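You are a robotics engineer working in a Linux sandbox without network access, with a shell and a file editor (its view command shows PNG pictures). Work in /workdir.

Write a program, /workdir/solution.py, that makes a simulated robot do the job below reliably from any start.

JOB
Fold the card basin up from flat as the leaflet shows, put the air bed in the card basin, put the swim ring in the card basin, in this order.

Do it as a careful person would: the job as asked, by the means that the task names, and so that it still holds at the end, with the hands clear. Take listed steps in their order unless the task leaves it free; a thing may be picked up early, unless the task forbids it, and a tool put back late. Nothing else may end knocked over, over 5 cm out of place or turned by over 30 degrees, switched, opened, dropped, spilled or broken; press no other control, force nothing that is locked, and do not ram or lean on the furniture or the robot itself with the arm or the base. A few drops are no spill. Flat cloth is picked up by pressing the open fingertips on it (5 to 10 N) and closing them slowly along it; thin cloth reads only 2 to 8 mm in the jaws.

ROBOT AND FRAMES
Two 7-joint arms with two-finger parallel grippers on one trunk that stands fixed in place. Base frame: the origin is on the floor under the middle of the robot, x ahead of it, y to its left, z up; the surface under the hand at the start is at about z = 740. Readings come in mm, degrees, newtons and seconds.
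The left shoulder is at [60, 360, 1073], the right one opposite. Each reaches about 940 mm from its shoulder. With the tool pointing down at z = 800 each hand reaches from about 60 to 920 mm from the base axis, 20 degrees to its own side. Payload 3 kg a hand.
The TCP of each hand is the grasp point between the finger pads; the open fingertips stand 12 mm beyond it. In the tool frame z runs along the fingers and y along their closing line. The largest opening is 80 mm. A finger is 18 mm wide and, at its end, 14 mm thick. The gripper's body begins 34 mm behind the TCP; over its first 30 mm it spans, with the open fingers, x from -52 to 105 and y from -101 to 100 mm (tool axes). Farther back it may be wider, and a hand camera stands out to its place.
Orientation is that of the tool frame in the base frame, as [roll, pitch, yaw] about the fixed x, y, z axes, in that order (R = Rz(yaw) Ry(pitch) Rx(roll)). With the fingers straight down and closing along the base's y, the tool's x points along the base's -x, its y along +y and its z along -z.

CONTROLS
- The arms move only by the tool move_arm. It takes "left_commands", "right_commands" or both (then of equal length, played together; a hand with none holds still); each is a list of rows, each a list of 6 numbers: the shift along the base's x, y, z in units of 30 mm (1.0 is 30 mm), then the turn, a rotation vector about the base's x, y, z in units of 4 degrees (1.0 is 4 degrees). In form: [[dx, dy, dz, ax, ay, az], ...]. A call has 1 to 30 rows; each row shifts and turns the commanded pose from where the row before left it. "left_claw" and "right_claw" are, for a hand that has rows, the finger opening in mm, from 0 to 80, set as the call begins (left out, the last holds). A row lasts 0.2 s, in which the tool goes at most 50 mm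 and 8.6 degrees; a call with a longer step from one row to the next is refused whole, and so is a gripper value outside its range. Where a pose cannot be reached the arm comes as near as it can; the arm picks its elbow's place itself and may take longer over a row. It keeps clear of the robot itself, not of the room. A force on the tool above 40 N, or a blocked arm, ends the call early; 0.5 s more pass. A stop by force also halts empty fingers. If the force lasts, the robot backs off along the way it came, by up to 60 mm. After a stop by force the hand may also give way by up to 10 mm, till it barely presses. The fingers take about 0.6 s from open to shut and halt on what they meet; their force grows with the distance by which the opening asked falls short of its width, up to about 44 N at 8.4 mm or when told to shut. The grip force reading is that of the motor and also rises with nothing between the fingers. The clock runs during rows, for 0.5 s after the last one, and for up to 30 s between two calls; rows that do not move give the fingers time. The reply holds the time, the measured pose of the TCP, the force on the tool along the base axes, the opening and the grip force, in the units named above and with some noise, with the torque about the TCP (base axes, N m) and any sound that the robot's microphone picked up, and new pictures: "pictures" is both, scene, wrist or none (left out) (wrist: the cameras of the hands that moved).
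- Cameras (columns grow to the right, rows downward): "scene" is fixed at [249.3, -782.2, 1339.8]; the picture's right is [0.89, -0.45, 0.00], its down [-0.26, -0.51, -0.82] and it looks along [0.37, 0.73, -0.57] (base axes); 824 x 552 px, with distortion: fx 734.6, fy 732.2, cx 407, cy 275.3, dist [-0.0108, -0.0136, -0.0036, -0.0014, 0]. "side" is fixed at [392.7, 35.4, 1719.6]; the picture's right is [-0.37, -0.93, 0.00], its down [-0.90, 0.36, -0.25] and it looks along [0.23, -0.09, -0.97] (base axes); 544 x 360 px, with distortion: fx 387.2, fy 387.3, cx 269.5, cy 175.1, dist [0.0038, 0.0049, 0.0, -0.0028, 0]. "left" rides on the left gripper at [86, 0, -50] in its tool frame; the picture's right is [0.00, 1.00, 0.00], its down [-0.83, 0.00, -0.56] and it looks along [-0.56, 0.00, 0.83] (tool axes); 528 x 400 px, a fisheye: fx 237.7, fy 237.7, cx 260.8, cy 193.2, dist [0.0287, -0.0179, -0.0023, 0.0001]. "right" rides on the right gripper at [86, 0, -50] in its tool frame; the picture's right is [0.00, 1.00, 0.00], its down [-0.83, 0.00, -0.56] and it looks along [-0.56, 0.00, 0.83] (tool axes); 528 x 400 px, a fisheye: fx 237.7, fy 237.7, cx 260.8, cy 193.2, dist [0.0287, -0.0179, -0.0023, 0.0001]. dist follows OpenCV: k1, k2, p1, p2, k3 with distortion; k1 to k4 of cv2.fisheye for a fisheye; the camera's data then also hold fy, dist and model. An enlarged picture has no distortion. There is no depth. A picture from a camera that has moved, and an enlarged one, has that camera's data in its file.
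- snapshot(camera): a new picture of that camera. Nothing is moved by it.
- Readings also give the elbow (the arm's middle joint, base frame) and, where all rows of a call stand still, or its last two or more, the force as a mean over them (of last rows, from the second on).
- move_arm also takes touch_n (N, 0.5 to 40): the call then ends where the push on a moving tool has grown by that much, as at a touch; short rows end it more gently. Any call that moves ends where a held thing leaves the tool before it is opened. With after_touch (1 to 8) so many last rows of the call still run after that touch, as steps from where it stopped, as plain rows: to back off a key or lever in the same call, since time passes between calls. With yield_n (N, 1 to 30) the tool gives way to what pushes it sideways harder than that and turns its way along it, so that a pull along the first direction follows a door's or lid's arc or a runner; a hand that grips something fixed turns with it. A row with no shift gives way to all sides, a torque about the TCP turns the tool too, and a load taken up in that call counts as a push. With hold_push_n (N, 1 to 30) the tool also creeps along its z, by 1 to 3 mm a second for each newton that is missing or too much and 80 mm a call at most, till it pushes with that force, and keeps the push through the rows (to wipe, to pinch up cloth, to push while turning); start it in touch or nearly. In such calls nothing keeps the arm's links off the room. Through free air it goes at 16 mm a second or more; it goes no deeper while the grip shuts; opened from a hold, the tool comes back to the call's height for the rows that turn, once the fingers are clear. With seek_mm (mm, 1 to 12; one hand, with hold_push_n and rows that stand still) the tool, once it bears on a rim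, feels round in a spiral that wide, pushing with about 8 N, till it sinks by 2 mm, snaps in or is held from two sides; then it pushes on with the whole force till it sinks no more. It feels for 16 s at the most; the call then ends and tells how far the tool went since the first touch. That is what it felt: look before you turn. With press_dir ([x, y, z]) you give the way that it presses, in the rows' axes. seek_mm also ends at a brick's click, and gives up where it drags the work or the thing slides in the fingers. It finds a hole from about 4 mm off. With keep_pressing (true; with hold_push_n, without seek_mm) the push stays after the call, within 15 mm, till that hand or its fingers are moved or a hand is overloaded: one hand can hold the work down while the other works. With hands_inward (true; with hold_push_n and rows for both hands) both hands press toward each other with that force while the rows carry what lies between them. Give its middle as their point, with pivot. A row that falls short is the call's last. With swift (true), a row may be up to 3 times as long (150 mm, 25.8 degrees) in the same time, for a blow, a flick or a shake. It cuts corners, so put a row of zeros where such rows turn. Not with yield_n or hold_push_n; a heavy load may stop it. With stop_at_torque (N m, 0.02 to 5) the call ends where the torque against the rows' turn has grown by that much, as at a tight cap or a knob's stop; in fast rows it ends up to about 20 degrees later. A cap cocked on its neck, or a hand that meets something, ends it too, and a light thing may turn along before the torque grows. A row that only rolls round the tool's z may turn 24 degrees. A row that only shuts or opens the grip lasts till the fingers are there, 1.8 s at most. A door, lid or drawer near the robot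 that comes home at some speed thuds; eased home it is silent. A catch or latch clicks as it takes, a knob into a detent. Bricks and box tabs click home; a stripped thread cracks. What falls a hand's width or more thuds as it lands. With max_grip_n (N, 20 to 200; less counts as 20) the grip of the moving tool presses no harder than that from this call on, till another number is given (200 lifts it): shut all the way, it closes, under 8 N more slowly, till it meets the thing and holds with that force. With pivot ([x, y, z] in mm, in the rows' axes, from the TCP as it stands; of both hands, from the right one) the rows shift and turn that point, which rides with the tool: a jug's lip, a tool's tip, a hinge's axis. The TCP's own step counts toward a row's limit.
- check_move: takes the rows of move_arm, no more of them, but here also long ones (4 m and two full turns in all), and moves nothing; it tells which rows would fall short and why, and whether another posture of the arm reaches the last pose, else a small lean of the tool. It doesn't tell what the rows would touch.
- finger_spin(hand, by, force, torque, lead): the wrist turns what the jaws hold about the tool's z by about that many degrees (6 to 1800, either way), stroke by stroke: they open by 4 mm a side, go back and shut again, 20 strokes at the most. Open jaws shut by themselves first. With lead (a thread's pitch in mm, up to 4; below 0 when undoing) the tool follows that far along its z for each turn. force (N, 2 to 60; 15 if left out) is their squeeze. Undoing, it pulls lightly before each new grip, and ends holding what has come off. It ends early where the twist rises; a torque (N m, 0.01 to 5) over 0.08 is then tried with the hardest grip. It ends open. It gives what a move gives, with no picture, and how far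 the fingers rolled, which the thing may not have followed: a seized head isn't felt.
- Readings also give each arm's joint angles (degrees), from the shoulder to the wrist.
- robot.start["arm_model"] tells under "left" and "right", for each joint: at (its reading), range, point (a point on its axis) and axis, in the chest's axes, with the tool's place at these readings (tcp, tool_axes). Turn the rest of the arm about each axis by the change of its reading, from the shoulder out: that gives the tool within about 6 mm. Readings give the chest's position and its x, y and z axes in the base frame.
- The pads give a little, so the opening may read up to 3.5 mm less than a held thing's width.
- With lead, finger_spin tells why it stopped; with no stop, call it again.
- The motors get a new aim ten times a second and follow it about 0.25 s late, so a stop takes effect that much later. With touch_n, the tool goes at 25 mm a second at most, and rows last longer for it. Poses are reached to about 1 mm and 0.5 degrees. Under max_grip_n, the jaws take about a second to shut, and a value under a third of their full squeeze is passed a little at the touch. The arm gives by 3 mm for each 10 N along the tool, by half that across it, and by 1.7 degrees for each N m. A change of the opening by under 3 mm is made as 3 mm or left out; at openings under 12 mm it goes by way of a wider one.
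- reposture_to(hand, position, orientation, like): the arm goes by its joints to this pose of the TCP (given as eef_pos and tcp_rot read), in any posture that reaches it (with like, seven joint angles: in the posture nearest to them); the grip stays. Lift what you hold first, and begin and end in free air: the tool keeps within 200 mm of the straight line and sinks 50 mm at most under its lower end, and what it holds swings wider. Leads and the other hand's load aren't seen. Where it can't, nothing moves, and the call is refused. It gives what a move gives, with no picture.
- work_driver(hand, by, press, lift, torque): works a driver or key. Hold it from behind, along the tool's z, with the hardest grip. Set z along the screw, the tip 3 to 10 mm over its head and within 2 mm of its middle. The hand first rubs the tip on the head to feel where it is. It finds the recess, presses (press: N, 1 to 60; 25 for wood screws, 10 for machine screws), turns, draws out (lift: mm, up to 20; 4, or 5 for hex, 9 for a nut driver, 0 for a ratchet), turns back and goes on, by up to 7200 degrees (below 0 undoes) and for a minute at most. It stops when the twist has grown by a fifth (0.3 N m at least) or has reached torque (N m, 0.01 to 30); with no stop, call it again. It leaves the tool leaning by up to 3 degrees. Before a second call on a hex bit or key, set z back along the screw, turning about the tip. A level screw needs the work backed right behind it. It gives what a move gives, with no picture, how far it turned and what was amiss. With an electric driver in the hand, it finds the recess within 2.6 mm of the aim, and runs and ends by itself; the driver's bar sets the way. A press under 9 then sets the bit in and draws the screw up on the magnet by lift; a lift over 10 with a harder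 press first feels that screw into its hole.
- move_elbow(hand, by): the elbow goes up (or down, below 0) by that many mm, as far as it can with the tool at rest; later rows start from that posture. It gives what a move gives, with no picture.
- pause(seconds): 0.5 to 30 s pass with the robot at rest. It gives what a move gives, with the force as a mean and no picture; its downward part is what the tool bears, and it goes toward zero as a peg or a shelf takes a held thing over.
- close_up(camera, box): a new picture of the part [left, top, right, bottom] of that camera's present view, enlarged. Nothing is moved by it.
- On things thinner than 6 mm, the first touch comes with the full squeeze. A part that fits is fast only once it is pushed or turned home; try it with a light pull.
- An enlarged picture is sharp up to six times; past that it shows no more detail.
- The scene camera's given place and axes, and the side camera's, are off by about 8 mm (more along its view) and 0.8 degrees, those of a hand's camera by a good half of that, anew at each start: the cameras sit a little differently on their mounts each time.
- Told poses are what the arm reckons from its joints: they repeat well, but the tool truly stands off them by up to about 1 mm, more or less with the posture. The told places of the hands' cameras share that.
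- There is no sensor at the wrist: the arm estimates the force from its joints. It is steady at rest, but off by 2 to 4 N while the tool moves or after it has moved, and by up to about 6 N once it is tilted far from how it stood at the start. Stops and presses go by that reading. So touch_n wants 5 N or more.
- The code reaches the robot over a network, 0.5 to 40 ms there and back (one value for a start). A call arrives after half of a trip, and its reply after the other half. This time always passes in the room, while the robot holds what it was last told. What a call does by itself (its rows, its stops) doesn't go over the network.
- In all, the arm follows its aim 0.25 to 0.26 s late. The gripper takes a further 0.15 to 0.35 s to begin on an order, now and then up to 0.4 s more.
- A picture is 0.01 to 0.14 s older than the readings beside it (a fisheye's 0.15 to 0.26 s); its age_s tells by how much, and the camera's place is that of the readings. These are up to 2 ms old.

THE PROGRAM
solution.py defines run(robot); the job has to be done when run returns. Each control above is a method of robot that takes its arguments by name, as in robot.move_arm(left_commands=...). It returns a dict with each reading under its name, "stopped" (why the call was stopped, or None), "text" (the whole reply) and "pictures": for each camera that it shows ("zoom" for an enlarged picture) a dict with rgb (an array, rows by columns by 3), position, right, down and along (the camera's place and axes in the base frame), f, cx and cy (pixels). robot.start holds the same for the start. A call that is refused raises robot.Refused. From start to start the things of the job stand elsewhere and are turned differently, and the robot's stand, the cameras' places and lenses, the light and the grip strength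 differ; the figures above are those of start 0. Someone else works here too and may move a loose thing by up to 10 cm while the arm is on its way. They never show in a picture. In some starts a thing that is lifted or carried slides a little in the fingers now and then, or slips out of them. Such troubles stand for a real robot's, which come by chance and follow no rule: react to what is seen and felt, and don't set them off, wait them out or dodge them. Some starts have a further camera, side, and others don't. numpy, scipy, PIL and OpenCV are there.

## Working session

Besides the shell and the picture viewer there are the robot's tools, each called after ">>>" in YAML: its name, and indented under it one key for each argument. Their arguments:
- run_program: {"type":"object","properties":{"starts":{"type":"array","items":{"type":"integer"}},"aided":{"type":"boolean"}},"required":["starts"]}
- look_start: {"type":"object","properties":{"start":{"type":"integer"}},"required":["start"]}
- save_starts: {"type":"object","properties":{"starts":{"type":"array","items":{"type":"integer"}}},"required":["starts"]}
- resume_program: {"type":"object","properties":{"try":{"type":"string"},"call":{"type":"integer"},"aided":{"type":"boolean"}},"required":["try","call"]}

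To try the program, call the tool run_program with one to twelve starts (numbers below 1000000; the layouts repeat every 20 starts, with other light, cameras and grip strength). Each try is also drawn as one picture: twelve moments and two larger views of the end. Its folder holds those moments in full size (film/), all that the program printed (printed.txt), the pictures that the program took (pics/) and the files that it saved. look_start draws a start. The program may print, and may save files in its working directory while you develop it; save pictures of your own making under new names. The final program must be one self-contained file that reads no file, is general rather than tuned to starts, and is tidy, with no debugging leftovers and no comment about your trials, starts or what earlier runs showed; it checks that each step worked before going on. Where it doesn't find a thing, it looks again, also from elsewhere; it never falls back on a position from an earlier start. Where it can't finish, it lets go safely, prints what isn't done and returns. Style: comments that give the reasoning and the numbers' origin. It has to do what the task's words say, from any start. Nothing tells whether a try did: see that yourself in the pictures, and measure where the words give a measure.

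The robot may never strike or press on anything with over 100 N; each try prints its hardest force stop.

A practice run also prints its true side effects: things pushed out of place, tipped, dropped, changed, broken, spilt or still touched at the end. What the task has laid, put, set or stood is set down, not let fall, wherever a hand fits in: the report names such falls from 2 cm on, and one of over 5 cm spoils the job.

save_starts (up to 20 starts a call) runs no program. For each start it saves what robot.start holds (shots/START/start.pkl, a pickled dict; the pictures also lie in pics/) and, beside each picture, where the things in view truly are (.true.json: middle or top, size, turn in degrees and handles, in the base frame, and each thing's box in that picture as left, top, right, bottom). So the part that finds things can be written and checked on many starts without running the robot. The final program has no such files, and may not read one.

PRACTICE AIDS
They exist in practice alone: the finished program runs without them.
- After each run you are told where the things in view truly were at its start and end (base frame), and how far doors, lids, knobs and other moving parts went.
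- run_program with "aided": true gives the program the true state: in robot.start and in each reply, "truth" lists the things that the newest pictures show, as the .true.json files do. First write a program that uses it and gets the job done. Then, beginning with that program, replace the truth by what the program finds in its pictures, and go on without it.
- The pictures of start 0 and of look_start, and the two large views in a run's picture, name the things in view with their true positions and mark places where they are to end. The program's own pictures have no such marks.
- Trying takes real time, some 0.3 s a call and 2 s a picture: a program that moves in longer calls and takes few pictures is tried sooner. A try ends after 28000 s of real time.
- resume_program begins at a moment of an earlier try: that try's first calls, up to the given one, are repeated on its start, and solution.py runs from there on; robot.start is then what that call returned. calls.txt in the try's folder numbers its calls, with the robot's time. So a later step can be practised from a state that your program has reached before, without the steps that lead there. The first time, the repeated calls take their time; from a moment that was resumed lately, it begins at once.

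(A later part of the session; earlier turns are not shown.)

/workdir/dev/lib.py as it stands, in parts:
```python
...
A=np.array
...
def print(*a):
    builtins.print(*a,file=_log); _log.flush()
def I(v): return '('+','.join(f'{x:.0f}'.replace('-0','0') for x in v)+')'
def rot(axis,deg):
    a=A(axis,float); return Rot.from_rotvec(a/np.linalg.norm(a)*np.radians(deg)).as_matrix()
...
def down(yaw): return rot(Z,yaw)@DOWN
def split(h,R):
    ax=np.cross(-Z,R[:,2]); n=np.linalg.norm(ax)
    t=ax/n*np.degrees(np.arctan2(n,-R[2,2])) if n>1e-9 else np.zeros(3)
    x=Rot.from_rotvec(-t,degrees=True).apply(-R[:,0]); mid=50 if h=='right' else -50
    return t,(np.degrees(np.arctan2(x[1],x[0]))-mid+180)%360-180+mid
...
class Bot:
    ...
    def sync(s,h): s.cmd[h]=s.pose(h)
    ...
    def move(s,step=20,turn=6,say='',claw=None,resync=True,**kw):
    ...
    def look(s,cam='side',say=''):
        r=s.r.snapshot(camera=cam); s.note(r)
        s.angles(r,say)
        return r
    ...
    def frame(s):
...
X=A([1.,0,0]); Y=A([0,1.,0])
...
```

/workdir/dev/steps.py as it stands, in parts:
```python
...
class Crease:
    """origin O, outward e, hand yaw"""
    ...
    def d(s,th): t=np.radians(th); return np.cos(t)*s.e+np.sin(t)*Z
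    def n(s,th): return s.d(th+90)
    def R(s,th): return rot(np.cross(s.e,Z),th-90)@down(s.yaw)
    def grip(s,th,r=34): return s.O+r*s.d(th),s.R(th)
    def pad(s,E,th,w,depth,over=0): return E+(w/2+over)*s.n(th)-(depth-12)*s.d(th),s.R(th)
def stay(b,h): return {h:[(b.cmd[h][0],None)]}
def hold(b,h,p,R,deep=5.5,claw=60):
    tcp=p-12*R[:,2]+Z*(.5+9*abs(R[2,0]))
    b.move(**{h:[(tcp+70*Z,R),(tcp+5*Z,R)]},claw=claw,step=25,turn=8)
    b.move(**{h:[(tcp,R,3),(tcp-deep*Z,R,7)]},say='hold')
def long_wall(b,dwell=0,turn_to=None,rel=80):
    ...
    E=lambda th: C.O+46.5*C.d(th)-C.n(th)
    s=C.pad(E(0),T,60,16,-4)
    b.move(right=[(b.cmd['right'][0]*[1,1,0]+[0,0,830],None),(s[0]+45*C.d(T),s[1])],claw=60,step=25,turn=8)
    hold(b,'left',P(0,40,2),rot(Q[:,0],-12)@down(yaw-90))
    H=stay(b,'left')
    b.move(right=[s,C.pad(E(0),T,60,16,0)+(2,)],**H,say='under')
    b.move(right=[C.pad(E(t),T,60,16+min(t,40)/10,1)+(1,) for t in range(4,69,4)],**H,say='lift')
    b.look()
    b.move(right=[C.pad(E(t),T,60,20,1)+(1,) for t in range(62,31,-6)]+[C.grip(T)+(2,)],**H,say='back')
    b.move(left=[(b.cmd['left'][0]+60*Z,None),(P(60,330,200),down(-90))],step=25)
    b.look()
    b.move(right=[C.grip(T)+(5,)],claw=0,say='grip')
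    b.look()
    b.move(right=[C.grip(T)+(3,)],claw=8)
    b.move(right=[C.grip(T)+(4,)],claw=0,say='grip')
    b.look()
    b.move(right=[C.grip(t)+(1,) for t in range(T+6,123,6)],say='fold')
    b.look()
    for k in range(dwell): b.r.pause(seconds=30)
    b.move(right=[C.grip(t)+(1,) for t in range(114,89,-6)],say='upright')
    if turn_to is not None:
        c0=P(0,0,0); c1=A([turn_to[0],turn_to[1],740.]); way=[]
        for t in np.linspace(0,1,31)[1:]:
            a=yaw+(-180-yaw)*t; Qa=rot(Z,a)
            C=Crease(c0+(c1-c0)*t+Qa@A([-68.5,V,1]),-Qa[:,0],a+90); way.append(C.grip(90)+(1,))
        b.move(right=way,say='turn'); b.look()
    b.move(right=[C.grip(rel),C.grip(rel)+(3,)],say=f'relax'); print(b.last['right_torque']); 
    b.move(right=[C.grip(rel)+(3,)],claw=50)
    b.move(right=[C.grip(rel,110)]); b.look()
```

```bash
cd /workdir; ./pl 200
```

```text
      [484.0, 42.0, 741.0] yaw -94.0 tilt 0
      [377.0, 43.0, 741.0] yaw -91.0 tilt 0
      [367.0, 42.0, 741.0] yaw -90.0 tilt 0
[20.3] hold l: p(366,85,756) e(-1,0,5) F(-4,1,16) w60 
[21.9] under l: p(366,85,756) e(-1,0,5) F(-4,0,16) w60 r: p(280,-12,748) e(0,0,0) F(0,1,-2) w60 
[25.8] lift l: p(368,85,756) e(1,0,5) F(0,0,13) w60 r: p(310,-12,789) e(-1,1,1) F(-4,0,-1) w60 
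      [369.0, 43.0, 741.0] yaw -90.0 tilt 0 fw=64
[28.0] back l: p(368,85,756) e(1,0,5) F(0,1,13) w60 r: p(286,-12,773) e(0,0,0) F(0,2,-1) w60 
      [369.0, 43.0, 741.0] yaw -90.0 tilt 0 fw=30
[33.9] grip r: p(286,-12,774) e(0,0,1) F(0,0,2) w3 
      [396.0, 42.0, 741.0] yaw -90.0 tilt 0 fw=30
[37.2] grip r: p(286,-12,774) e(0,0,1) F(0,1,1) w3 
      [396.0, 41.0, 741.0] yaw -90.0 tilt 0 fw=30
[38.7] fold r: p(303,-12,775) e(-13,1,5) F(0,-1,1) w0 stopped in row 5 (right hand): the held thing left the tool; the commanded pose is now the measured one
     ABORT [421.0, 45.0, 741.0] yaw -88.0 tilt 0 fw=24
```

```bash
cd /workdir; python3 - <<'E'
s=open('dev/steps.py').read()
a=s.index("    b.move(right=[C.pad(E(t),T,60,20,1)"); c=s.index("    b.move(right=[C.grip(t)+(1,) for t in range(T+6")
s=s[:a]+'''    g=lambda off,n: (C.grip(T)[0]+off*C.n(T),C.R(T),n)
    b.move(right=[g(20,3)],**H)
    b.move(right=[g(20,3),g(10,3)],**H,claw={'right':42},say='narrow')
    b.move(right=[g(10,3),g(0,3)],**H,claw={'right':22},say='narrow')
    b.move(right=[g(0,4)],**H,claw={'right':0},say='grip')
    b.move(left=[(b.cmd['left'][0]+60*Z,None),(P(60,330,200),down(-90))],step=25)
    b.look()
'''+s[c:]
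open('dev/steps.py','w').write(s)
E
```

```text
(no output)
```

>>> run_program:
  starts: [11]
  aided: true

```text
start 11: the program ran to its end; ended at 44 s after 27 calls; force stops 1, the hardest at 40 N; side effects: card pool front is still touched; picture: runs/022_start11/film.png
truly, at the start (base frame, mm): card basin middle [484.0, 42.0, 741.0], turned -94.0 degrees; air bed middle [462.0, -224.0, 749.0], turned -39.0 degrees; card basin top [488.0, 42.0, 742.0], turned -94.0 degrees; swim ring middle [461.0, 389.0, 749.0], turned -113.0 degrees; card basin right back ear middle [566.0, -92.0, 741.0], turned to 0.0 degrees (shut 90.0, open 0.0); card basin leaflet middle [730.0, 42.0, 873.0], turned -107.0 degrees; card basin right inner wall middle [473.0, -133.0, 741.0], turned to 0.0 degrees (shut 90.0, open 0.0); card basin right wall top middle [474.0, -108.0, 741.0], turned to 0.0 degrees (shut 90.0, open 0.0); card basin right outer wall middle [476.0, -82.0, 741.0], turned to 0.0 degrees (shut 90.0, open 0.0); card basin left inner wall middle [496.0, 218.0, 741.0], turned to 0.0 degrees (shut 90.0, open 0.0); card basin left wall top middle [494.0, 192.0, 741.0], turned to 0.0 degrees (shut 90.0, open 0.0); card basin back wall middle [576.0, 36.0, 741.0], turned to -0.0 degrees (shut 90.0, open 0.0); card basin left outer wall middle [493.0, 167.0, 741.0], turned to 0.0 degrees (shut 90.0, open 0.0); card basin left back ear middle [583.0, 165.0, 741.0], turned to 0.0 degrees (shut 90.0, open 0.0); card basin left front ear middle [403.0, 177.0, 741.0], turned to 0.0 degrees (shut 90.0, open 0.0); card basin right front ear middle [385.0, -80.0, 741.0], turned to 0.0 degrees (shut 90.0, open 0.0)
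truly, at the end (base frame, mm): card basin middle [362.0, 42.0, 741.0], turned -169.0 degrees; air bed middle [462.0, -224.0, 749.0], turned -39.0 degrees; card basin top [363.0, 38.0, 742.0], turned -169.0 degrees; swim ring middle [461.0, 389.0, 749.0], turned -113.0 degrees; card basin front wall middle [350.0, 109.0, 765.0], turned to 89.7 degrees (shut 90.0, open 0.0); card basin right front ear middle [223.0, 85.0, 763.0], turned to 0.0 degrees (shut 90.0, open 0.0); card basin right outer wall middle [240.0, 19.0, 741.0], turned to 0.1 degrees (shut 90.0, open 0.0); card basin right wall top middle [215.0, 14.0, 741.0], turned to 0.3 degrees (shut 90.0, open 0.0); card basin right inner wall middle [190.0, 9.0, 741.0], turned to 0.0 degrees (shut 90.0, open 0.0); card basin back wall middle [380.0, -49.0, 741.0], turned to 0.2 degrees (shut 90.0, open 0.0); card basin right back ear middle [253.0, -71.0, 741.0], turned to 0.0 degrees (shut 90.0, open 0.0); card basin left front ear middle [476.0, 133.0, 763.0], turned to -0.0 degrees (shut 90.0, open 0.0); card basin left outer wall middle [485.0, 65.0, 741.0], turned to 0.1 degrees (shut 90.0, open 0.0); card basin left wall top middle [510.0, 70.0, 741.0], turned to 0.1 degrees (shut 90.0, open 0.0); card basin left inner wall middle [535.0, 75.0, 741.0], turned to -0.0 degrees (shut 90.0, open 0.0); card basin left back ear middle [506.0, -23.0, 741.0], turned to 0.1 degrees (shut 90.0, open 0.0)
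truly, parts that move: card basin right back ear turns from 90 (shut) to 0 (open) degrees: 0 at the start, 0 to 0.2 on the way, 0 at the end; card basin right inner wall turns from 90 (shut) to 0 (open) degrees: 0 at the start, 0 to 0 on the way, 0 at the end; card basin right wall top turns from 90 (shut) to 0 (open) degrees: 0 at the start, 0 to 0.3 on the way, 0.3 at the end; card basin right outer wall turns from 90 (shut) to 0 (open) degrees: 0 at the start, 0 to 0.2 on the way, 0.1 at the end; card basin left inner wall turns from 90 (shut) to 0 (open) degrees: 0 at the start, 0 to 0 on the way, -0 at the end; card basin left wall top turns from 90 (shut) to 0 (open) degrees: 0 at the start, 0 to 0.1 on the way, 0.1 at the end; card basin back wall turns from 90 (shut) to 0 (open) degrees: -0 at the start, -0 to 0.2 on the way, 0.2 at the end; card basin left outer wall turns from 90 (shut) to 0 (open) degrees: 0 at the start, 0 to 0.1 on the way, 0.1 at the end
```

```bash
cd /workdir; ./pl 200
```

```text
      [484.0, 42.0, 741.0] yaw -94.0 tilt 0
      [376.0, 43.0, 741.0] yaw -91.0 tilt 0
      [367.0, 42.0, 741.0] yaw -91.0 tilt 0
[20.5] hold l: p(367,85,756) e(-1,0,5) F(-4,2,15) w60 
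[22.1] under l: p(367,85,756) e(0,0,5) F(-4,1,15) w60 r: p(280,-11,748) e(0,0,0) F(0,1,0) w60 
[26.0] lift l: p(369,85,756) e(1,0,5) F(0,0,13) w60 r: p(310,-11,789) e(-1,1,1) F(-4,1,0) w60 
      [371.0, 43.0, 741.0] yaw -89.0 tilt 0 fw=63
[29.3] narrow l: p(369,85,756) e(2,0,5) F(1,1,12) w60 r: p(294,-11,777) e(0,0,0) F(-2,-1,-2) w43 
[31.5] narrow l: p(369,85,756) e(2,0,5) F(0,1,13) w60 r: p(285,-11,773) e(0,0,1) F(0,0,-2) w22 
[33.2] grip l: p(369,85,756) e(1,0,5) F(-1,1,14) w60 r: p(286,-10,775) e(1,1,3) F(3,0,4) w2 
      [370.0, 42.0, 741.0] yaw -90.0 tilt 0 fw=66
[39.4] fold r: p(316,-11,773) e(1,1,3) F(-1,-1,5) w2 
      [365.0, 41.0, 741.0] yaw -91.0 tilt 0 fw=122
[40.9] upright r: p(298,-11,779) e(1,1,4) F(1,-1,5) w2 
[44.4] turn r: p(299,100,777) e(-133,3,2) F(0,-1,1) w2 stopped in row 15 (right hand): the force on the tool passed its limit at 40 N (the readings are from after the stop); the commanded pose is now 
     ABORT [362.0, 42.0, 741.0] yaw -169.0 tilt 0 fw=90
```

```bash
cd /workdir; python3 - <<'E'
s=open('dev/steps.py').read()
a=s.index("    b.move(right=[C.grip(t)+(1,) for t in range(114,89"); c=s.index("    b.move(right=[C.grip(rel),")
s=s[:a]+'''    b.move(right=[C.grip(t)+(1,) for t in range(114,89,-6)])
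    if turn_to is not None:
        c0=P(0,0,0); c1=A([turn_to[0],turn_to[1],740.])
        def at(t,up,th):
            a=yaw+(-180-yaw)*t; Qa=rot(Z,a)
            return Crease(c0+(c1-c0)*t+Qa@A([-68.5,V,1+up]),-Qa[:,0],a+90)
        b.move(right=[at(0,0,0).grip(75),at(0,30,0).grip(57)+(5,)],say='lift'); b.look()
        b.move(right=[at(t,30,0).grip(57)+(1,) for t in np.linspace(0,1,31)[1:]],say='turn'); b.look()
        C=at(1,0,0)
        b.move(right=[at(1,8,0).grip(65)+(3,),C.grip(70)+(3,)],say='down'); b.look()
'''+s[c:]
s=s.replace("P(60,330,200)","A([450,520,1000.])")
open('dev/steps.py','w').write(s)
E
cat runs/022_start11/calls.txt | cut -c1-70 | tail -8
```

```text
20 33.2 s move_arm
21 37.0 s move_arm
22 37.0 s snapshot
23 39.4 s move_arm
24 39.4 s snapshot
25 40.9 s move_arm
26 44.4 s move_arm
27 44.4 s snapshot
```

>>> run_program:
  starts: [11]
  aided: true

```text
start 11: the program ran to its end; ended at 162 s after 59 calls; force stops 0; side effects: none; picture: runs/023_start11/film.png
truly, at the start (base frame, mm): card basin middle [484.0, 42.0, 741.0], turned -94.0 degrees; air bed middle [462.0, -224.0, 749.0], turned -39.0 degrees; card basin top [488.0, 42.0, 742.0], turned -94.0 degrees; swim ring middle [461.0, 389.0, 749.0], turned -113.0 degrees; card basin right back ear middle [566.0, -92.0, 741.0], turned to 0.0 degrees (shut 90.0, open 0.0); card basin leaflet middle [730.0, 42.0, 873.0], turned -107.0 degrees; card basin right inner wall middle [473.0, -133.0, 741.0], turned to 0.0 degrees (shut 90.0, open 0.0); card basin right wall top middle [474.0, -108.0, 741.0], turned to 0.0 degrees (shut 90.0, open 0.0); card basin right outer wall middle [476.0, -82.0, 741.0], turned to 0.0 degrees (shut 90.0, open 0.0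); card basin left inner wall middle [496.0, 218.0, 741.0], turned to 0.0 degrees (shut 90.0, open 0.0); card basin left wall top middle [494.0, 192.0, 741.0], turned to 0.0 degrees (shut 90.0, open 0.0); card basin back wall middle [576.0, 36.0, 741.0], turned to -0.0 degrees (shut 90.0, open 0.0); card basin left outer wall middle [493.0, 167.0, 741.0], turned to 0.0 degrees (shut 90.0, open 0.0); card basin left back ear middle [583.0, 165.0, 741.0], turned to 0.0 degrees (shut 90.0, open 0.0); card basin left front ear middle [403.0, 177.0, 741.0], turned to 0.0 degrees (shut 90.0, open 0.0); card basin right front ear middle [385.0, -80.0, 741.0], turned to 0.0 degrees (shut 90.0, open 0.0)
truly, at the end (base frame, mm): card basin middle [363.0, 43.0, 741.0], turned 90.0 degrees; air bed middle [462.0, -224.0, 749.0], turned -39.0 degrees; card basin top [359.0, 43.0, 742.0], turned 90.0 degrees; swim ring middle [461.0, 389.0, 749.0], turned -113.0 degrees; card basin back wall middle [288.0, 44.0, 763.0], turned to 72.3 degrees (shut 90.0, open 0.0); card basin left back ear middle [288.0, -85.0, 762.0], turned to 0.5 degrees (shut 90.0, open 0.0); card basin left outer wall middle [363.0, -81.0, 741.0], turned to 0.3 degrees (shut 90.0, open 0.0); card basin left wall top middle [363.0, -107.0, 741.0], turned to 0.1 degrees (shut 90.0, open 0.0); card basin left inner wall middle [362.0, -132.0, 742.0], turned to -0.0 degrees (shut 90.0, open 0.0); card basin front wall middle [444.0, 43.0, 762.0], turned to 60.5 degrees (shut 90.0, open 0.0); card basin left front ear middle [442.0, -86.0, 760.0], turned to -0.0 degrees (shut 90.0, open 0.0); card basin right back ear middle [289.0, 172.0, 762.0], turned to 0.1 degrees (shut 90.0, open 0.0); card basin right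 outer wall middle [364.0, 168.0, 741.0], turned to 0.1 degrees (shut 90.0, open 0.0); card basin right wall top middle [364.0, 194.0, 741.0], turned to 0.1 degrees (shut 90.0, open 0.0); card basin right front ear middle [444.0, 172.0, 760.0], turned to 0.0 degrees (shut 90.0, open 0.0); card basin right inner wall middle [364.0, 219.0, 741.0], turned to -0.0 degrees (shut 90.0, open 0.0)
truly, parts that move: card basin right back ear turns from 90 (shut) to 0 (open) degrees: 0 at the start, 0 to 0.2 on the way, 0.1 at the end; card basin right inner wall turns from 90 (shut) to 0 (open) degrees: 0 at the start, 0 to 0 on the way, -0 at the end; card basin right wall top turns from 90 (shut) to 0 (open) degrees: 0 at the start, 0 to 0.1 on the way, 0.1 at the end; card basin right outer wall turns from 90 (shut) to 0 (open) degrees: 0 at the start, 0 to 0.2 on the way, 0.1 at the end; card basin left inner wall turns from 90 (shut) to 0 (open) degrees: 0 at the start, 0 to 0 on the way, -0 at the end; card basin left wall top turns from 90 (shut) to 0 (open) degrees: 0 at the start, 0 to 0.1 on the way, 0.1 at the end; card basin back wall turns from 90 (shut) to 0 (open) degrees: -0 at the start, -0 to 122.2 on the way, 72.3 at the end; card basin left outer wall turns from 90 (shut) to 0 (open) degrees: 0 at the start, 0 to 0.5 on the way, 0.3 at the end
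```

```bash
cd /workdir; ./pl 200 | tail -n +11
```

```text
      [368.0, 41.0, 741.0] yaw -90.0 tilt 0 fw=67
[40.4] fold r: p(316,-12,773) e(1,1,4) F(1,-2,8) w2 
      [365.0, 40.0, 741.0] yaw -90.0 tilt 0 fw=122
[44.2] lift r: p(279,-12,800) e(0,1,1) F(0,0,0) w2 
      [368.0, 39.0, 758.0] yaw -90.0 tilt 8 fw=49
[50.8] turn r: p(451,98,800) e(0,1,1) F(0,-1,-1) w2 
      [362.0, 46.0, 756.0] yaw 90.0 tilt 10 fw=47
[52.5] down r: p(444,98,778) e(1,1,5) F(-1,-2,8) w2 
      [362.0, 46.0, 741.0] yaw 90.0 tilt 0 fw=69
[54.1] relax r: p(438,98,779) e(0,1,5) F(0,0,7) w2 
[-0.04, 0.03, -0.1]
      [362.0, 46.0, 741.0] yaw 90.0 tilt 0 fw=61
      [362.0, 46.0, 741.0] yaw 90.0 tilt 0 fw=61
[73.7] hold l: p(363,90,756) e(0,2,5) F(-3,2,15) w60 
[75.2] under l: p(363,90,756) e(1,2,5) F(-3,3,16) w60 r: p(277,-9,748) e(0,0,0) F(-2,-1,0) w60 
[79.2] lift l: p(364,90,756) e(2,2,5) F(1,1,14) w60 r: p(306,-9,789) e(-1,0,1) F(-4,-2,0) w60 
      [366.0, 46.0, 741.0] yaw 91.0 tilt 0 bw=64 fw=61
[82.5] narrow l: p(365,90,756) e(2,2,5) F(1,1,13) w60 r: p(291,-9,777) e(0,0,0) F(-2,2,-1) w42 
[85.0] narrow l: p(365,90,756) e(2,2,5) F(1,1,13) w60 r: p(282,-9,774) e(1,0,1) F(0,0,0) w22 
[86.8] grip l: p(364,90,756) e(1,2,5) F(0,0,14) w60 r: p(282,-9,775) e(1,1,3) F(1,1,5) w2 
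      [365.0, 45.0, 741.0] yaw 90.0 tilt 0 bw=67 fw=60
[94.3] fold r: p(313,-9,773) e(1,0,3) F(1,-2,7) w2 
      [361.0, 44.0, 741.0] yaw 90.0 tilt 0 bw=122 fw=60
[158.3] relax r: p(294,-9,779) e(1,0,4) F(0,0,6) w2 
[-0.12, 0.02, 0.0]
      [363.0, 43.0, 741.0] yaw 90.0 tilt 0 bw=72 fw=60
      [363.0, 43.0, 741.0] yaw 90.0 tilt 0 bw=72 fw=60
```

```bash
cd /workdir; cat >> dev/steps.py <<'E'
SGN={'left':1,'right':-1}; OTHER={'left':'right','right':'left'}
def ready(b,h,y=260,z=900):
    b.move(**{h:[(A([*b.cmd[h][0][:2],max(850,b.cmd[h][0][2])]),None),(A([470,SGN[h]*y,z]),down(-90*SGN[h]))]},step=30,turn=8)
def part_at(b,p,word):
    c=[t for n,t in b.parts.items() if n.endswith(word) and 'now' in t]
    return min(c,key=lambda t:np.linalg.norm(A(t['centre'])-p))['now']
def wall_angle(b,P,side):
    c=[t for n,t in b.parts.items() if n.endswith(('front wall','back wall'))]
    return min(c,key=lambda t:np.linalg.norm(A(t['centre'])-P(80*side,0,20)))['now']
def grip_wall(b,h,v):
    P,Q,yaw=b.frame(); psi=wall_angle(b,P,-1)
    C=Crease(P(-68.5,v,1),-Q[:,0],yaw-90*SGN[h])
    b.move(**{h:[C.grip(psi,130),C.grip(psi)]},claw=36,step=25,turn=8)
    b.move(**{h:[C.grip(psi)+(4,)]},claw=0,say='grip wall')
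    return C,psi
def ears(b,h,top=160,dwell=8):
    P,Q,yaw=b.frame(); eps=SGN[h]; o=OTHER[h]
    hold(b,o,P(0,-eps*62,2),down(yaw+90*eps)); H=stay(b,o)
    for side in (-1,1):
        psi=wall_angle(b,P,side)
        C=Crease(P(side*68.5,eps*98,1),side*Q[:,0],yaw-90*eps)
        def at(phi,up=30):
            t=np.radians(phi); d=np.cos(t)*eps*Q[:,1]+np.sin(t)*C.n(psi); m=np.sin(t)*eps*Q[:,1]-np.cos(t)*C.n(psi)
            return C.O+up*C.d(psi)+42*d+(21*abs(np.cos(t))+10*abs(np.sin(t))+1)*m,C.R(psi)
        b.move(**{h:[(at(-10,100)[0],C.R(psi)),at(-10)]},**H,claw={h:0},step=25,turn=8)
        b.move(**{h:[at(p)+(1,) for p in range(0,top+1,10)]},**H,say='ear'); b.look()
        if dwell: b.r.pause(seconds=dwell)
        b.move(**{h:[at(p)+(1,) for p in range(top-10,59,-10)]+[at(60,100)]},**H,say='back'); b.look()
    b.move(**{o:[(b.cmd[o][0]+80*Z,None)]},step=25)
E
cat > solution.py <<'E'
import sys; sys.path.insert(0,'/workdir/dev')
from steps import *
def run(robot):
    b=Bot(robot)
    try: go(b)
    except Abort: b.look('scene','ABORT')
def go(b):
    b.look('side')
    ready(b,'right'); ready(b,'left'); b.look()
    C,psi=grip_wall(b,'left',40)
    C.O=C.O+A([85,-23,0])
    b.move(left=[C.grip(psi)],step=10,say='slide')
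    b.move(left=[C.grip(psi)+(3,)],claw=36); b.move(left=[C.grip(psi,120)]); b.look()
    ears(b,'right'); b.look()
    ears(b,'left',150,0)
    ready(b,'right'); ready(b,'left'); b.look(); b.look('scene')
E
```

```text
(no output)
```

>>> resume_program:
  try: "runs/023_start11"
  call: 59
  aided: true

```text
start 11: the program ran to its end; ended at 189 s after 15 calls; force stops 0; side effects: card pool is still touched; card pool left back ear is still touched; picture: runs/024_start11/film.png
truly, at the start (base frame, mm): card basin middle [484.0, 42.0, 741.0], turned -94.0 degrees; air bed middle [462.0, -224.0, 749.0], turned -39.0 degrees; card basin top [488.0, 42.0, 742.0], turned -94.0 degrees; swim ring middle [461.0, 389.0, 749.0], turned -113.0 degrees; card basin right back ear middle [566.0, -92.0, 741.0], turned to 0.0 degrees (shut 90.0, open 0.0); card basin leaflet middle [730.0, 42.0, 873.0], turned -107.0 degrees; card basin right inner wall middle [473.0, -133.0, 741.0], turned to 0.0 degrees (shut 90.0, open 0.0); card basin right wall top middle [474.0, -108.0, 741.0], turned to 0.0 degrees (shut 90.0, open 0.0); card basin right outer wall middle [476.0, -82.0, 741.0], turned to 0.0 degrees (shut 90.0, open 0.0); card basin left inner wall middle [496.0, 218.0, 741.0], turned to 0.0 degrees (shut 90.0, open 0.0); card basin left wall top middle [494.0, 192.0, 741.0], turned to 0.0 degrees (shut 90.0, open 0.0); card basin back wall middle [576.0, 36.0, 741.0], turned to -0.0 degrees (shut 90.0, open 0.0); card basin left outer wall middle [493.0, 167.0, 741.0], turned to 0.0 degrees (shut 90.0, open 0.0); card basin left back ear middle [583.0, 165.0, 741.0], turned to 0.0 degrees (shut 90.0, open 0.0); card basin left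 front ear middle [403.0, 177.0, 741.0], turned to 0.0 degrees (shut 90.0, open 0.0); card basin right front ear middle [385.0, -80.0, 741.0], turned to 0.0 degrees (shut 90.0, open 0.0)
truly, at the end (base frame, mm): card basin middle [449.0, 20.0, 741.0], turned 90.0 degrees; air bed middle [462.0, -224.0, 749.0], turned -39.0 degrees; card basin top [445.0, 20.0, 742.0], turned 90.0 degrees; swim ring middle [461.0, 389.0, 749.0], turned -113.0 degrees; card basin left back ear middle [404.0, -86.0, 769.0], turned to 75.6 degrees (shut 90.0, open 0.0); card basin left outer wall middle [449.0, -105.0, 741.0], turned to 0.3 degrees (shut 90.0, open 0.0); card basin right outer wall middle [450.0, 144.0, 741.0], turned to 0.1 degrees (shut 90.0, open 0.0); card basin left wall top middle [449.0, -130.0, 741.0], turned to 0.1 degrees (shut 90.0, open 0.0); card basin left inner wall middle [449.0, -156.0, 741.0], turned to -0.0 degrees (shut 90.0, open 0.0); card basin right wall top middle [450.0, 170.0, 741.0], turned to 0.1 degrees (shut 90.0, open 0.0); card basin back wall middle [376.0, 20.0, 764.0], turned to 77.6 degrees (shut 90.0, open 0.0); card basin right back ear middle [376.0, 149.0, 763.0], turned to 0.1 degrees (shut 90.0, open 0.0); card basin front wall middle [529.0, 20.0, 762.0], turned to 60.4 degrees (shut 90.0, open 0.0); card basin right front ear middle [529.0, 148.0, 760.0], turned to 0.0 degrees (shut 90.0, open 0.0); card basin right inner wall middle [450.0, 196.0, 741.0], turned to -0.0 degrees (shut 90.0, open 0.0); card basin left front ear middle [528.0, -109.0, 760.0], turned to -0.0 degrees (shut 90.0, open 0.0)
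truly, parts that move: card basin right back ear turns from 90 (shut) to 0 (open) degrees: 0 at the start, 0 to 0.2 on the way, 0.1 at the end; card basin right inner wall turns from 90 (shut) to 0 (open) degrees: 0 at the start, 0 to 0 on the way, -0 at the end; card basin right wall top turns from 90 (shut) to 0 (open) degrees: 0 at the start, 0 to 0.1 on the way, 0.1 at the end; card basin right outer wall turns from 90 (shut) to 0 (open) degrees: 0 at the start, 0 to 0.2 on the way, 0.1 at the end; card basin left inner wall turns from 90 (shut) to 0 (open) degrees: 0 at the start, 0 to 0 on the way, -0 at the end; card basin left wall top turns from 90 (shut) to 0 (open) degrees: 0 at the start, 0 to 0.1 on the way, 0.1 at the end; card basin back wall turns from 90 (shut) to 0 (open) degrees: -0 at the start, -0 to 122.2 on the way, 77.6 at the end; card basin left outer wall turns from 90 (shut) to 0 (open) degrees: 0 at the start, 0 to 0.5 on the way, 0.3 at the end
```

```bash
cd /workdir; ./pl 200
```

```text
      [363.0, 43.0, 741.0] yaw 90.0 tilt 0 bw=72 fw=60
      [363.0, 43.0, 741.0] yaw 90.0 tilt 0 fw=60
[173.4] grip wall l: p(285,84,773) e(0,0,0) F(-1,-1,0) w2 
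[175.8] slide l: p(370,60,773) e(1,-1,0) F(-1,0,1) w2 
      [449.0, 20.0, 741.0] yaw 90.0 tilt 0 bw=72 fw=60
[183.8] hold l: p(449,82,754) e(1,0,5) F(-4,2,17) w60 
[189.3] ear l: p(450,82,754) e(1,0,5) F(-4,2,16) w60 r: p(407,-101,782) e(1,-54,1) F(-1,0,-1) w0 right hand out of reach, approached as far as the arm can: row 10 (row 10: the arm would meet the other
     ABORT [449.0, 20.0, 741.0] yaw 90.0 tilt 0 bw=78 fw=60 lbe=76
```

```bash
cd /workdir; cat > v2 <<'E'
#!/bin/bash
# last side + last scene picture of the newest run, side by side
d=$(ls -d runs/*/ | tail -1)
python3 - "$d" "$@" <<'P'
import cv2,glob,sys,numpy as np
d=sys.argv[1]; pats=sys.argv[2:] or ['side','scene']
ims=[]
for p in pats:
    k=-1
    if ':' in p: p,k=p.split(':'); k=int(k)
    f=sorted(glob.glob(d+'pics/*'+p+'*.png'))[k] if not p.startswith('film') else sorted(glob.glob(d+'film/*.png'))[k]
    a=cv2.imread(f); ims.append(cv2.resize(a,(int(a.shape[1]*400/a.shape[0]),400),interpolation=cv2.INTER_AREA))
rows=[np.hstack(ims[i:i+2]) for i in range(0,len(ims),2)]; w=max(r.shape[1] for r in rows)
cv2.imwrite('tmp/v.png',np.vstack([np.pad(r,((0,0),(0,w-r.shape[1]),(0,0))) for r in rows]))
P
E
chmod +x v2; ./v2 film scene; tail -3 runs/024_start11/log.txt | cut -c100-400; head -c 600 runs/024_start11/printed.txt
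```

```text
ght hand out of reach, approached as far as the arm can: row 10 (row 10: the arm would meet the other arm; short by 11.0 mm and 0.0 degrees)
rfe=0 riw=-0 row=0 rwt=0
```

View /workdir/tmp/v.png

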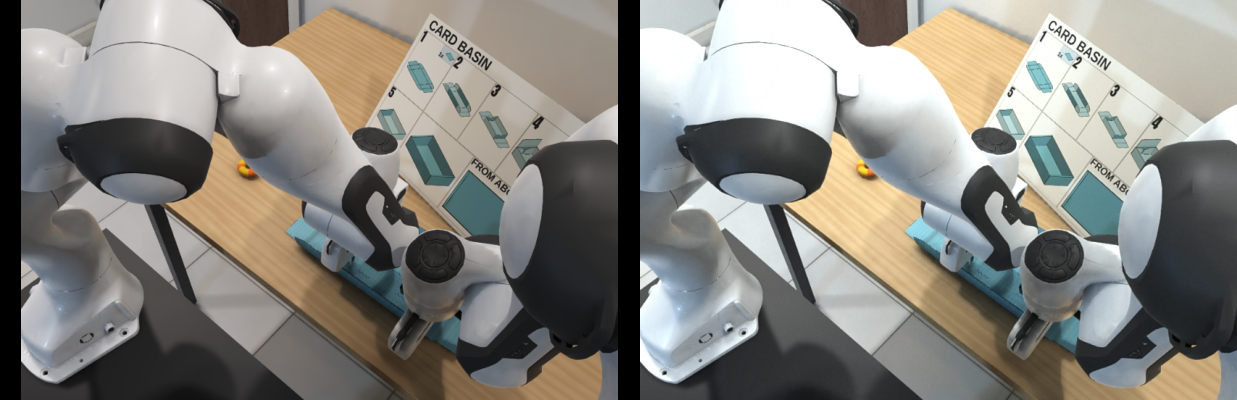

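```bash
cd /workdir; cat > dev/kin.py <<'E'
import numpy as np, pickle
from scipy.spatial.transform import Rotation as Rot
from scipy.optimize import least_squares
A=np.array
M=pickle.load(open('/workdir/shots/11/start.pkl','rb'))['arm_model']
def fk(h,q):
    m=M[h]; R=np.eye(3); t=A([0,0,1073.]); P=[];X=[]
    for p,a,d in zip(A(m['point']),A(m['axis']),A(q)-m['at']):
        P.append(R@p+t); X.append(R@a)
        S=Rot.from_rotvec(a/np.linalg.norm(a)*np.radians(d)).as_matrix()
        t=t+R@(p-S@p); R=R@S
    return R@A(m['tcp'])+t,R@A(m['tool_axes']).T,A(P),A(X)
def swivel(h,q):
    _,_,P,_=fk(h,q); u=P[4]-P[0]; u/=np.linalg.norm(u); e=P[3]-P[0]; e-=u*(e@u)
    up=A([0,0,1.])-u*u[2]; up/=np.linalg.norm(up); left=np.cross(up,u)
    return np.degrees(np.arctan2(e@left,e@up))*(1 if h=='left' else -1)
def ik(h,p,R,sw,q0=None):
    m=M[h]; lo,hi=A(m['range']).T
    def f(q):
        t,S,_,_=fk(h,q)
        return np.r_[t-p,3*Rot.from_matrix(S@R.T).as_rotvec(degrees=True),.5*(swivel(h,q)-sw)]
    r=least_squares(f,np.clip(m['at'] if q0 is None else q0,lo+1,hi-1),bounds=(lo,hi))
    return r.x,np.abs(r.fun[:6]).max()
if __name__=='__main__':
    np.set_printoptions(precision=0,suppress=True,linewidth=200)
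    D=lambda y: Rot.from_euler('z',y,degrees=True).as_matrix()@np.diag([-1.,1,-1])
    for h,s in(('left',1),('right',-1)):
        for p in ([470,260*s,900],[449,82*s,754],[350,100*s,754]):
            for sw in (-20,0,20,35,50):
                q,e=ik(h,A(p,float),D(-90*s),sw); t,S,P,X=fk(h,q)
                print(h,p,sw,q,round(e,1),'elbow',P[3],'plate',P[5]-110*X[5])
        if h=='left': print()
E
python3 dev/kin.py | head -21
cat > solution.py <<'E'
import sys; sys.path.insert(0,'/workdir/dev')
from steps import *
import kin
def run(robot):
    b=Bot(robot)
    def sw(t):
        print(t,*[f"{h} {I(b.last[h+'_joint angles'])} sw {kin.swivel(h,b.last[h+'_joint angles']):.0f}" for h in SGN])
    sw('start')
    b.move(left=[(b.cmd['left'][0]+100*Z,None)],right=[(b.cmd['right'][0]+100*Z,None)]); sw('up')
    for h in SGN:
        p=A([470,260.*SGN[h],900]); R=down(-90*SGN[h]); q,_=kin.ik(h,p,R,35)
        b.last=robot.reposture_to(hand=h,position=list(p),orientation=list(Rot.from_matrix(R).as_euler('xyz',degrees=True)),like=list(q)); b.sync(h); print(b.last['t'])
    sw('reposture')
    b.move(left=[(A([449,62,860]),None)],right=[(A([449,-73,860]),None)],say='in'); sw('in')
    b.move(left=[(A([449,62,860]),None,30)],right=[(A([400,-73,860]),rot(Y,-18)@down(90))],say='lean'); sw('lean')
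    b.move(right=[(A([470,-260,900]),down(90))])
    b.move(left=[(A([449,62,860]),down(-20)),(A([349,162,860]),down(-90)),(A([549,162,860]),down(-120)),(A([449,62,860]),down(-90))],say='about'); sw('about')
E
```

```text
left [470, 260, 900] -20 [ -66.  -20.   84.  150.   34.   37. -101.] 0.0 elbow [  94.  235. 1373.] plate [ 404.  135. 1107.]
left [470, 260, 900] 0 [ 14.  -3.  -0. 152.  -0.  31. -76.] 0.0 elbow [ 123.  345. 1393.] plate [ 358.  174. 1107.]
left [470, 260, 900] 20 [ 94. -20. -84. 150. -34.  37. -52.] 0.0 elbow [ 148.  455. 1373.] plate [ 333.  228. 1107.]
left [470, 260, 900] 35 [ 97. -35. -88. 148. -52.  47. -40.] 0.0 elbow [ 163.  527. 1334.] plate [ 329.  257. 1107.]
left [470, 260, 900] 50 [ 98. -50. -88. 147. -64.  58. -32.] 0.0 elbow [ 175.  586. 1279.] plate [ 330.  275. 1107.]
left [449, 82, 754] -20 [ 78.  35. -35. 135.  53.  24. -92.] 0.0 elbow [ 156.  136. 1291.] plate [366. -31. 961.]
left [449, 82, 754] 0 [ 36.  28.   0. 139.  -0.  14. -54.] 0.0 elbow [ 239.  232. 1315.] plate [313.  44. 961.]
left [449, 82, 754] 20 [ -7.  35.  35. 135. -53.  24. -17.] 0.0 elbow [ 303.  342. 1291.] plate [318. 135. 961.]
left [449, 82, 754] 35 [-23.  46.  50. 132. -70.  36.  -8.] 0.0 elbow [ 328.  406. 1254.] plate [328. 155. 961.]
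left [449, 82, 754] 50 [-34.  58.  61. 132. -81.  49.  -4.] 0.0 elbow [ 341.  460. 1205.] plate [333. 162. 961.]
left [350, 100, 754] -20 [ 95.  31. -39. 148.  70.  20. -99.] 0.0 elbow [  93.  139. 1311.] plate [280. -22. 961.]
left [350, 100, 754] 0 [ 42.  21.   0. 155.  -0.   4. -48.] 0.0 elbow [ 202.  233. 1338.] plate [211.  77. 961.]
left [350, 100, 754] 20 [-11.  31.  39. 148. -70.  20.   2.] 0.0 elbow [ 283.  351. 1311.] plate [244. 193. 961.]
left [350, 100, 754] 35 [-28.  42.  54. 147. -82.  34.   8.] 0.0 elbow [ 310.  418. 1275.] plate [253. 202. 961.]
left [350, 100, 754] 50 [-38.  55.  63. 146. -89.  47.   9.] 0.0 elbow [ 325.  477. 1223.] plate [255. 204. 961.]

right [470, -260, 900] -20 [ -66.  -20.   84.  150.   34.   37. -101.] 0.0 elbow [  95. -235. 1373.] plate [ 363. -351. 1107.]
right [470, -260, 900] 0 [ 14.  -3.  -0. 152.   0.  31. -76.] 0.0 elbow [ 123. -345. 1393.] plate [ 411. -388. 1107.]
right [470, -260, 900] 20 [ 94. -20. -84. 150. -34.  37. -52.] 0.0 elbow [ 148. -455. 1373.] plate [ 469. -401. 1107.]
right [470, -260, 900] 35 [ 97. -35. -88. 148. -52.  47. -40.] 0.0 elbow [ 163. -527. 1334.] plate [ 498. -398. 1107.]
right [470, -260, 900] 50 [ 98. -50. -88. 147. -64.  58. -32.] 0.0 elbow [ 175. -586. 1279.] plate [ 516. -393. 1107.]
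```

>>> resume_program:
  try: "runs/024_start11"
  call: 74
  aided: true

```text
start 11: the program ran to its end; ended at 223 s after 8 calls; force stops 0; side effects: none; picture: runs/025_start11/film.png
truly, at the start (base frame, mm): card basin middle [484.0, 42.0, 741.0], turned -94.0 degrees; air bed middle [462.0, -224.0, 749.0], turned -39.0 degrees; card basin top [488.0, 42.0, 742.0], turned -94.0 degrees; swim ring middle [461.0, 389.0, 749.0], turned -113.0 degrees; card basin right back ear middle [566.0, -92.0, 741.0], turned to 0.0 degrees (shut 90.0, open 0.0); card basin leaflet middle [730.0, 42.0, 873.0], turned -107.0 degrees; card basin right inner wall middle [473.0, -133.0, 741.0], turned to 0.0 degrees (shut 90.0, open 0.0); card basin right wall top middle [474.0, -108.0, 741.0], turned to 0.0 degrees (shut 90.0, open 0.0); card basin right outer wall middle [476.0, -82.0, 741.0], turned to 0.0 degrees (shut 90.0, open 0.0); card basin left inner wall middle [496.0, 218.0, 741.0], turned to 0.0 degrees (shut 90.0, open 0.0); card basin left wall top middle [494.0, 192.0, 741.0], turned to 0.0 degrees (shut 90.0, open 0.0); card basin back wall middle [576.0, 36.0, 741.0], turned to -0.0 degrees (shut 90.0, open 0.0); card basin left outer wall middle [493.0, 167.0, 741.0], turned to 0.0 degrees (shut 90.0, open 0.0); card basin left back ear middle [583.0, 165.0, 741.0], turned to 0.0 degrees (shut 90.0, open 0.0); card basin left front ear middle [403.0, 177.0, 741.0], turned to 0.0 degrees (shut 90.0, open 0.0); card basin right front ear middle [385.0, -80.0, 741.0], turned to 0.0 degrees (shut 90.0, open 0.0)
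truly, at the end (base frame, mm): card basin middle [463.0, 49.0, 741.0], turned 92.0 degrees; air bed middle [462.0, -224.0, 749.0], turned -39.0 degrees; card basin top [459.0, 49.0, 742.0], turned 92.0 degrees; swim ring middle [461.0, 389.0, 749.0], turned -113.0 degrees; card basin back wall middle [387.0, 46.0, 763.0], turned to 71.7 degrees (shut 90.0, open 0.0); card basin front wall middle [543.0, 52.0, 762.0], turned to 60.4 degrees (shut 90.0, open 0.0); card basin right outer wall middle [458.0, 173.0, 741.0], turned to 0.4 degrees (shut 90.0, open 0.0); card basin right back ear middle [382.0, 174.0, 762.0], turned to 0.1 degrees (shut 90.0, open 0.0); card basin left back ear middle [410.0, -76.0, 768.0], turned to 36.4 degrees (shut 90.0, open 0.0); card basin right front ear middle [537.0, 181.0, 760.0], turned to 0.0 degrees (shut 90.0, open 0.0); card basin right wall top middle [457.0, 199.0, 741.0], turned to 0.2 degrees (shut 90.0, open 0.0); card basin left outer wall middle [468.0, -75.0, 741.0], turned to 0.2 degrees (shut 90.0, open 0.0); card basin left front ear middle [547.0, -76.0, 760.0], turned to -0.0 degrees (shut 90.0, open 0.0); card basin right inner wall middle [456.0, 225.0, 742.0], turned to 0.0 degrees (shut 90.0, open 0.0); card basin left wall top middle [469.0, -101.0, 741.0], turned to 0.1 degrees (shut 90.0, open 0.0); card basin left inner wall middle [470.0, -127.0, 741.0], turned to -0.0 degrees (shut 90.0, open 0.0)
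truly, parts that move: card basin right back ear turns from 90 (shut) to 0 (open) degrees: 0 at the start, 0 to 0.1 on the way, 0.1 at the end; card basin right inner wall turns from 90 (shut) to 0 (open) degrees: 0 at the start, 0 to 0 on the way, 0 at the end; card basin right wall top turns from 90 (shut) to 0 (open) degrees: 0 at the start, 0 to 0.2 on the way, 0.2 at the end; card basin right outer wall turns from 90 (shut) to 0 (open) degrees: 0 at the start, 0 to 0.4 on the way, 0.4 at the end; card basin left inner wall turns from 90 (shut) to 0 (open) degrees: 0 at the start, 0 to 0 on the way, -0 at the end; card basin left wall top turns from 90 (shut) to 0 (open) degrees: 0 at the start, 0 to 0.1 on the way, 0.1 at the end; card basin back wall turns from 90 (shut) to 0 (open) degrees: -0 at the start, -0 to 77.6 on the way, 71.7 at the end; card basin left outer wall turns from 90 (shut) to 0 (open) degrees: 0 at the start, 0 to 0.3 on the way, 0.2 at the end
```

```bash
cd /workdir; ./pl 250; tail -3 runs/024_start11/calls.txt
```

```text
start left (-102,-36,145,134,54,24,-93) sw -20 right (27,21,3,144,-89,10,27) sw 1
up left (-86,-23,126,140,36,32,-80) sw -18 right (22,0,12,156,-45,14,-13) sw 0
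197.9
201.4
reposture left (96,-33,-88,148,-50,45,-41) sw 33 right (96,-33,-88,148,-50,45,-41) sw 33
[204.2] in l: p(449,62,860) e(0,0,0) F(0,0,0) w60 r: p(449,-73,860) e(0,0,0) F(0,-1,0) w0 
in left (146,-35,-112,136,-51,42,-17) sw 32 right (144,-34,-111,137,-51,42,-19) sw 31
[210.8] lean l: p(449,62,860) e(0,0,0) F(0,-1,0) w60 r: p(400,-73,860) e(0,0,0) F(-1,-1,1) w0 
lean left (146,-35,-112,136,-51,42,-18) sw 32 right (146,-18,-112,149,-74,27,10) sw 17
[223.0] about l: p(450,62,860) e(0,0,0) F(0,0,0) w60 
about left (143,-40,-108,135,-57,47,-14) sw 38 right (96,-32,-88,148,-50,45,-40) sw 32
72 186.7 s move_arm
73 189.3 s move_arm
74 189.3 s snapshot
```

```bash
cd /workdir; python3 - <<'E'
import sys; sys.path.insert(0,'dev')
from kin import *
np.set_printoptions(precision=0,suppress=True,linewidth=200)
D=lambda y: Rot.from_euler('z',y,degrees=True).as_matrix()@np.diag([-1.,1,-1])
for h,s,sw in(('left',1,28),('right',-1,20)):
    q,e=ik(h,A([500,250*s,900.]),D(-90*s),sw,A([-30,30,50,140,-50,35,-30.])); print(h,q,e)
E
python3 - <<'E'
s=open('/workdir/dev/steps.py').read()
a=s.index("def ready"); c=s.index("def part_at")
s=s[:a]+'''LIKE={'left':[-62,28,74,143,-40,43,-43],'right':[-56,21,68,144,-30,39,-51]}
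def ready(b,h):
    p=A([500,SGN[h]*250,900.]); R=down(-90*SGN[h])
    b.move(**{h:[(A([*b.cmd[h][0][:2],max(850,b.cmd[h][0][2])]),None),(p,R)]},step=35,turn=8)
    b.last=b.r.reposture_to(hand=h,position=list(p),orientation=list(Rot.from_matrix(R).as_euler('xyz',degrees=True)),like=LIKE[h]); b.cmd[h]=(p,R)
'''+s[c:]
open('/workdir/dev/steps.py','w').write(s)
E
cat > solution.py <<'E'
import sys; sys.path.insert(0,'/workdir/dev')
from steps import *
def run(robot):
    b=Bot(robot)
    try: go(b)
    except Abort: b.look('scene','ABORT')
def go(b):
    b.look('side')
    ready(b,'right'); ready(b,'left'); b.look()
    C,psi=grip_wall(b,'left',40)
    C.O=C.O+A([85,-23,0])
    b.move(left=[C.grip(psi)],step=10,say='slide')
    b.move(left=[C.grip(psi)+(3,)],claw=36); b.move(left=[C.grip(psi,120)]); b.look()
    ears(b,'right'); b.look()
    ears(b,'left',150,0)
    ready(b,'right'); ready(b,'left'); b.look(); b.look('scene')
E
```

```text
left [-74.  28.  85. 143. -44.  43. -45.] 1.1368683772161603e-13
right [-73.  20.  84. 144. -33.  38. -52.] 2.8421709430404007e-12
```

>>> resume_program:
  try: "runs/023_start11"
  call: 59
  aided: true

```text
start 11: the program ran to its end; ended at 185 s after 14 calls; force stops 0; side effects: none; picture: runs/026_start11/film.png
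truly, at the start (base frame, mm): card basin middle [484.0, 42.0, 741.0], turned -94.0 degrees; air bed middle [462.0, -224.0, 749.0], turned -39.0 degrees; card basin top [488.0, 42.0, 742.0], turned -94.0 degrees; swim ring middle [461.0, 389.0, 749.0], turned -113.0 degrees; card basin right back ear middle [566.0, -92.0, 741.0], turned to 0.0 degrees (shut 90.0, open 0.0); card basin leaflet middle [730.0, 42.0, 873.0], turned -107.0 degrees; card basin right inner wall middle [473.0, -133.0, 741.0], turned to 0.0 degrees (shut 90.0, open 0.0); card basin right wall top middle [474.0, -108.0, 741.0], turned to 0.0 degrees (shut 90.0, open 0.0); card basin right outer wall middle [476.0, -82.0, 741.0], turned to 0.0 degrees (shut 90.0, open 0.0); card basin left inner wall middle [496.0, 218.0, 741.0], turned to 0.0 degrees (shut 90.0, open 0.0); card basin left wall top middle [494.0, 192.0, 741.0], turned to 0.0 degrees (shut 90.0, open 0.0); card basin back wall middle [576.0, 36.0, 741.0], turned to -0.0 degrees (shut 90.0, open 0.0); card basin left outer wall middle [493.0, 167.0, 741.0], turned to 0.0 degrees (shut 90.0, open 0.0); card basin left back ear middle [583.0, 165.0, 741.0], turned to 0.0 degrees (shut 90.0, open 0.0); card basin left front ear middle [403.0, 177.0, 741.0], turned to 0.0 degrees (shut 90.0, open 0.0); card basin right front ear middle [385.0, -80.0, 741.0], turned to 0.0 degrees (shut 90.0, open 0.0)
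truly, at the end (base frame, mm): card basin middle [448.0, 21.0, 741.0], turned 90.0 degrees; air bed middle [462.0, -224.0, 749.0], turned -39.0 degrees; card basin top [444.0, 21.0, 742.0], turned 90.0 degrees; swim ring middle [461.0, 389.0, 749.0], turned -113.0 degrees; card basin back wall middle [372.0, 21.0, 763.0], turned to 72.0 degrees (shut 90.0, open 0.0); card basin right back ear middle [373.0, 150.0, 762.0], turned to 0.1 degrees (shut 90.0, open 0.0); card basin right outer wall middle [448.0, 145.0, 741.0], turned to 0.4 degrees (shut 90.0, open 0.0); card basin right wall top middle [448.0, 171.0, 741.0], turned to 0.1 degrees (shut 90.0, open 0.0); card basin front wall middle [528.0, 20.0, 762.0], turned to 60.4 degrees (shut 90.0, open 0.0); card basin right front ear middle [528.0, 149.0, 760.0], turned to 0.0 degrees (shut 90.0, open 0.0); card basin right inner wall middle [448.0, 196.0, 742.0], turned to -0.0 degrees (shut 90.0, open 0.0); card basin left inner wall middle [447.0, -155.0, 741.0], turned to -0.0 degrees (shut 90.0, open 0.0); card basin left front ear middle [527.0, -108.0, 760.0], turned to -0.0 degrees (shut 90.0, open 0.0); card basin left back ear middle [372.0, -108.0, 762.0], turned to 0.5 degrees (shut 90.0, open 0.0); card basin left outer wall middle [447.0, -104.0, 741.0], turned to 0.2 degrees (shut 90.0, open 0.0); card basin left wall top middle [447.0, -130.0, 741.0], turned to 0.1 degrees (shut 90.0, open 0.0)
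truly, parts that move: card basin right back ear turns from 90 (shut) to 0 (open) degrees: 0 at the start, 0 to 0.1 on the way, 0.1 at the end; card basin right inner wall turns from 90 (shut) to 0 (open) degrees: 0 at the start, 0 to 0 on the way, -0 at the end; card basin right wall top turns from 90 (shut) to 0 (open) degrees: 0 at the start, 0 to 0.1 on the way, 0.1 at the end; card basin right outer wall turns from 90 (shut) to 0 (open) degrees: 0 at the start, 0 to 0.4 on the way, 0.4 at the end; card basin left inner wall turns from 90 (shut) to 0 (open) degrees: 0 at the start, 0 to 0 on the way, -0 at the end; card basin left wall top turns from 90 (shut) to 0 (open) degrees: 0 at the start, 0 to 0.1 on the way, 0.1 at the end; card basin back wall turns from 90 (shut) to 0 (open) degrees: -0 at the start, -0 to 72.3 on the way, 72 at the end; card basin left outer wall turns from 90 (shut) to 0 (open) degrees: 0 at the start, 0 to 0.3 on the way, 0.2 at the end
```

```bash
cd /workdir; ./pl 200; ./v2
```

```text
      [363.0, 43.0, 741.0] yaw 90.0 tilt 0 bw=72 fw=60
      [363.0, 43.0, 741.0] yaw 90.0 tilt 0 fw=60
[177.9] grip wall l: p(285,83,774) e(1,0,0) F(-1,-1,7) w2 
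[180.2] slide l: p(369,60,774) e(0,0,0) F(0,0,-1) w2 
      [448.0, 21.0, 741.0] yaw 90.0 tilt 0 bw=72 fw=60
[184.9]  l: p(416,76,833) e(-32,-7,73) F(0,-1,0) w60 left hand out of reach, approached as far as the arm can: row 4 (row 4: joint 5, 6 at its end (1 is at the shoulder); short by 12.0 mm and 2.0 degr
     ABORT [448.0, 21.0, 741.0] yaw 90.0 tilt 0 bw=72 fw=60
```

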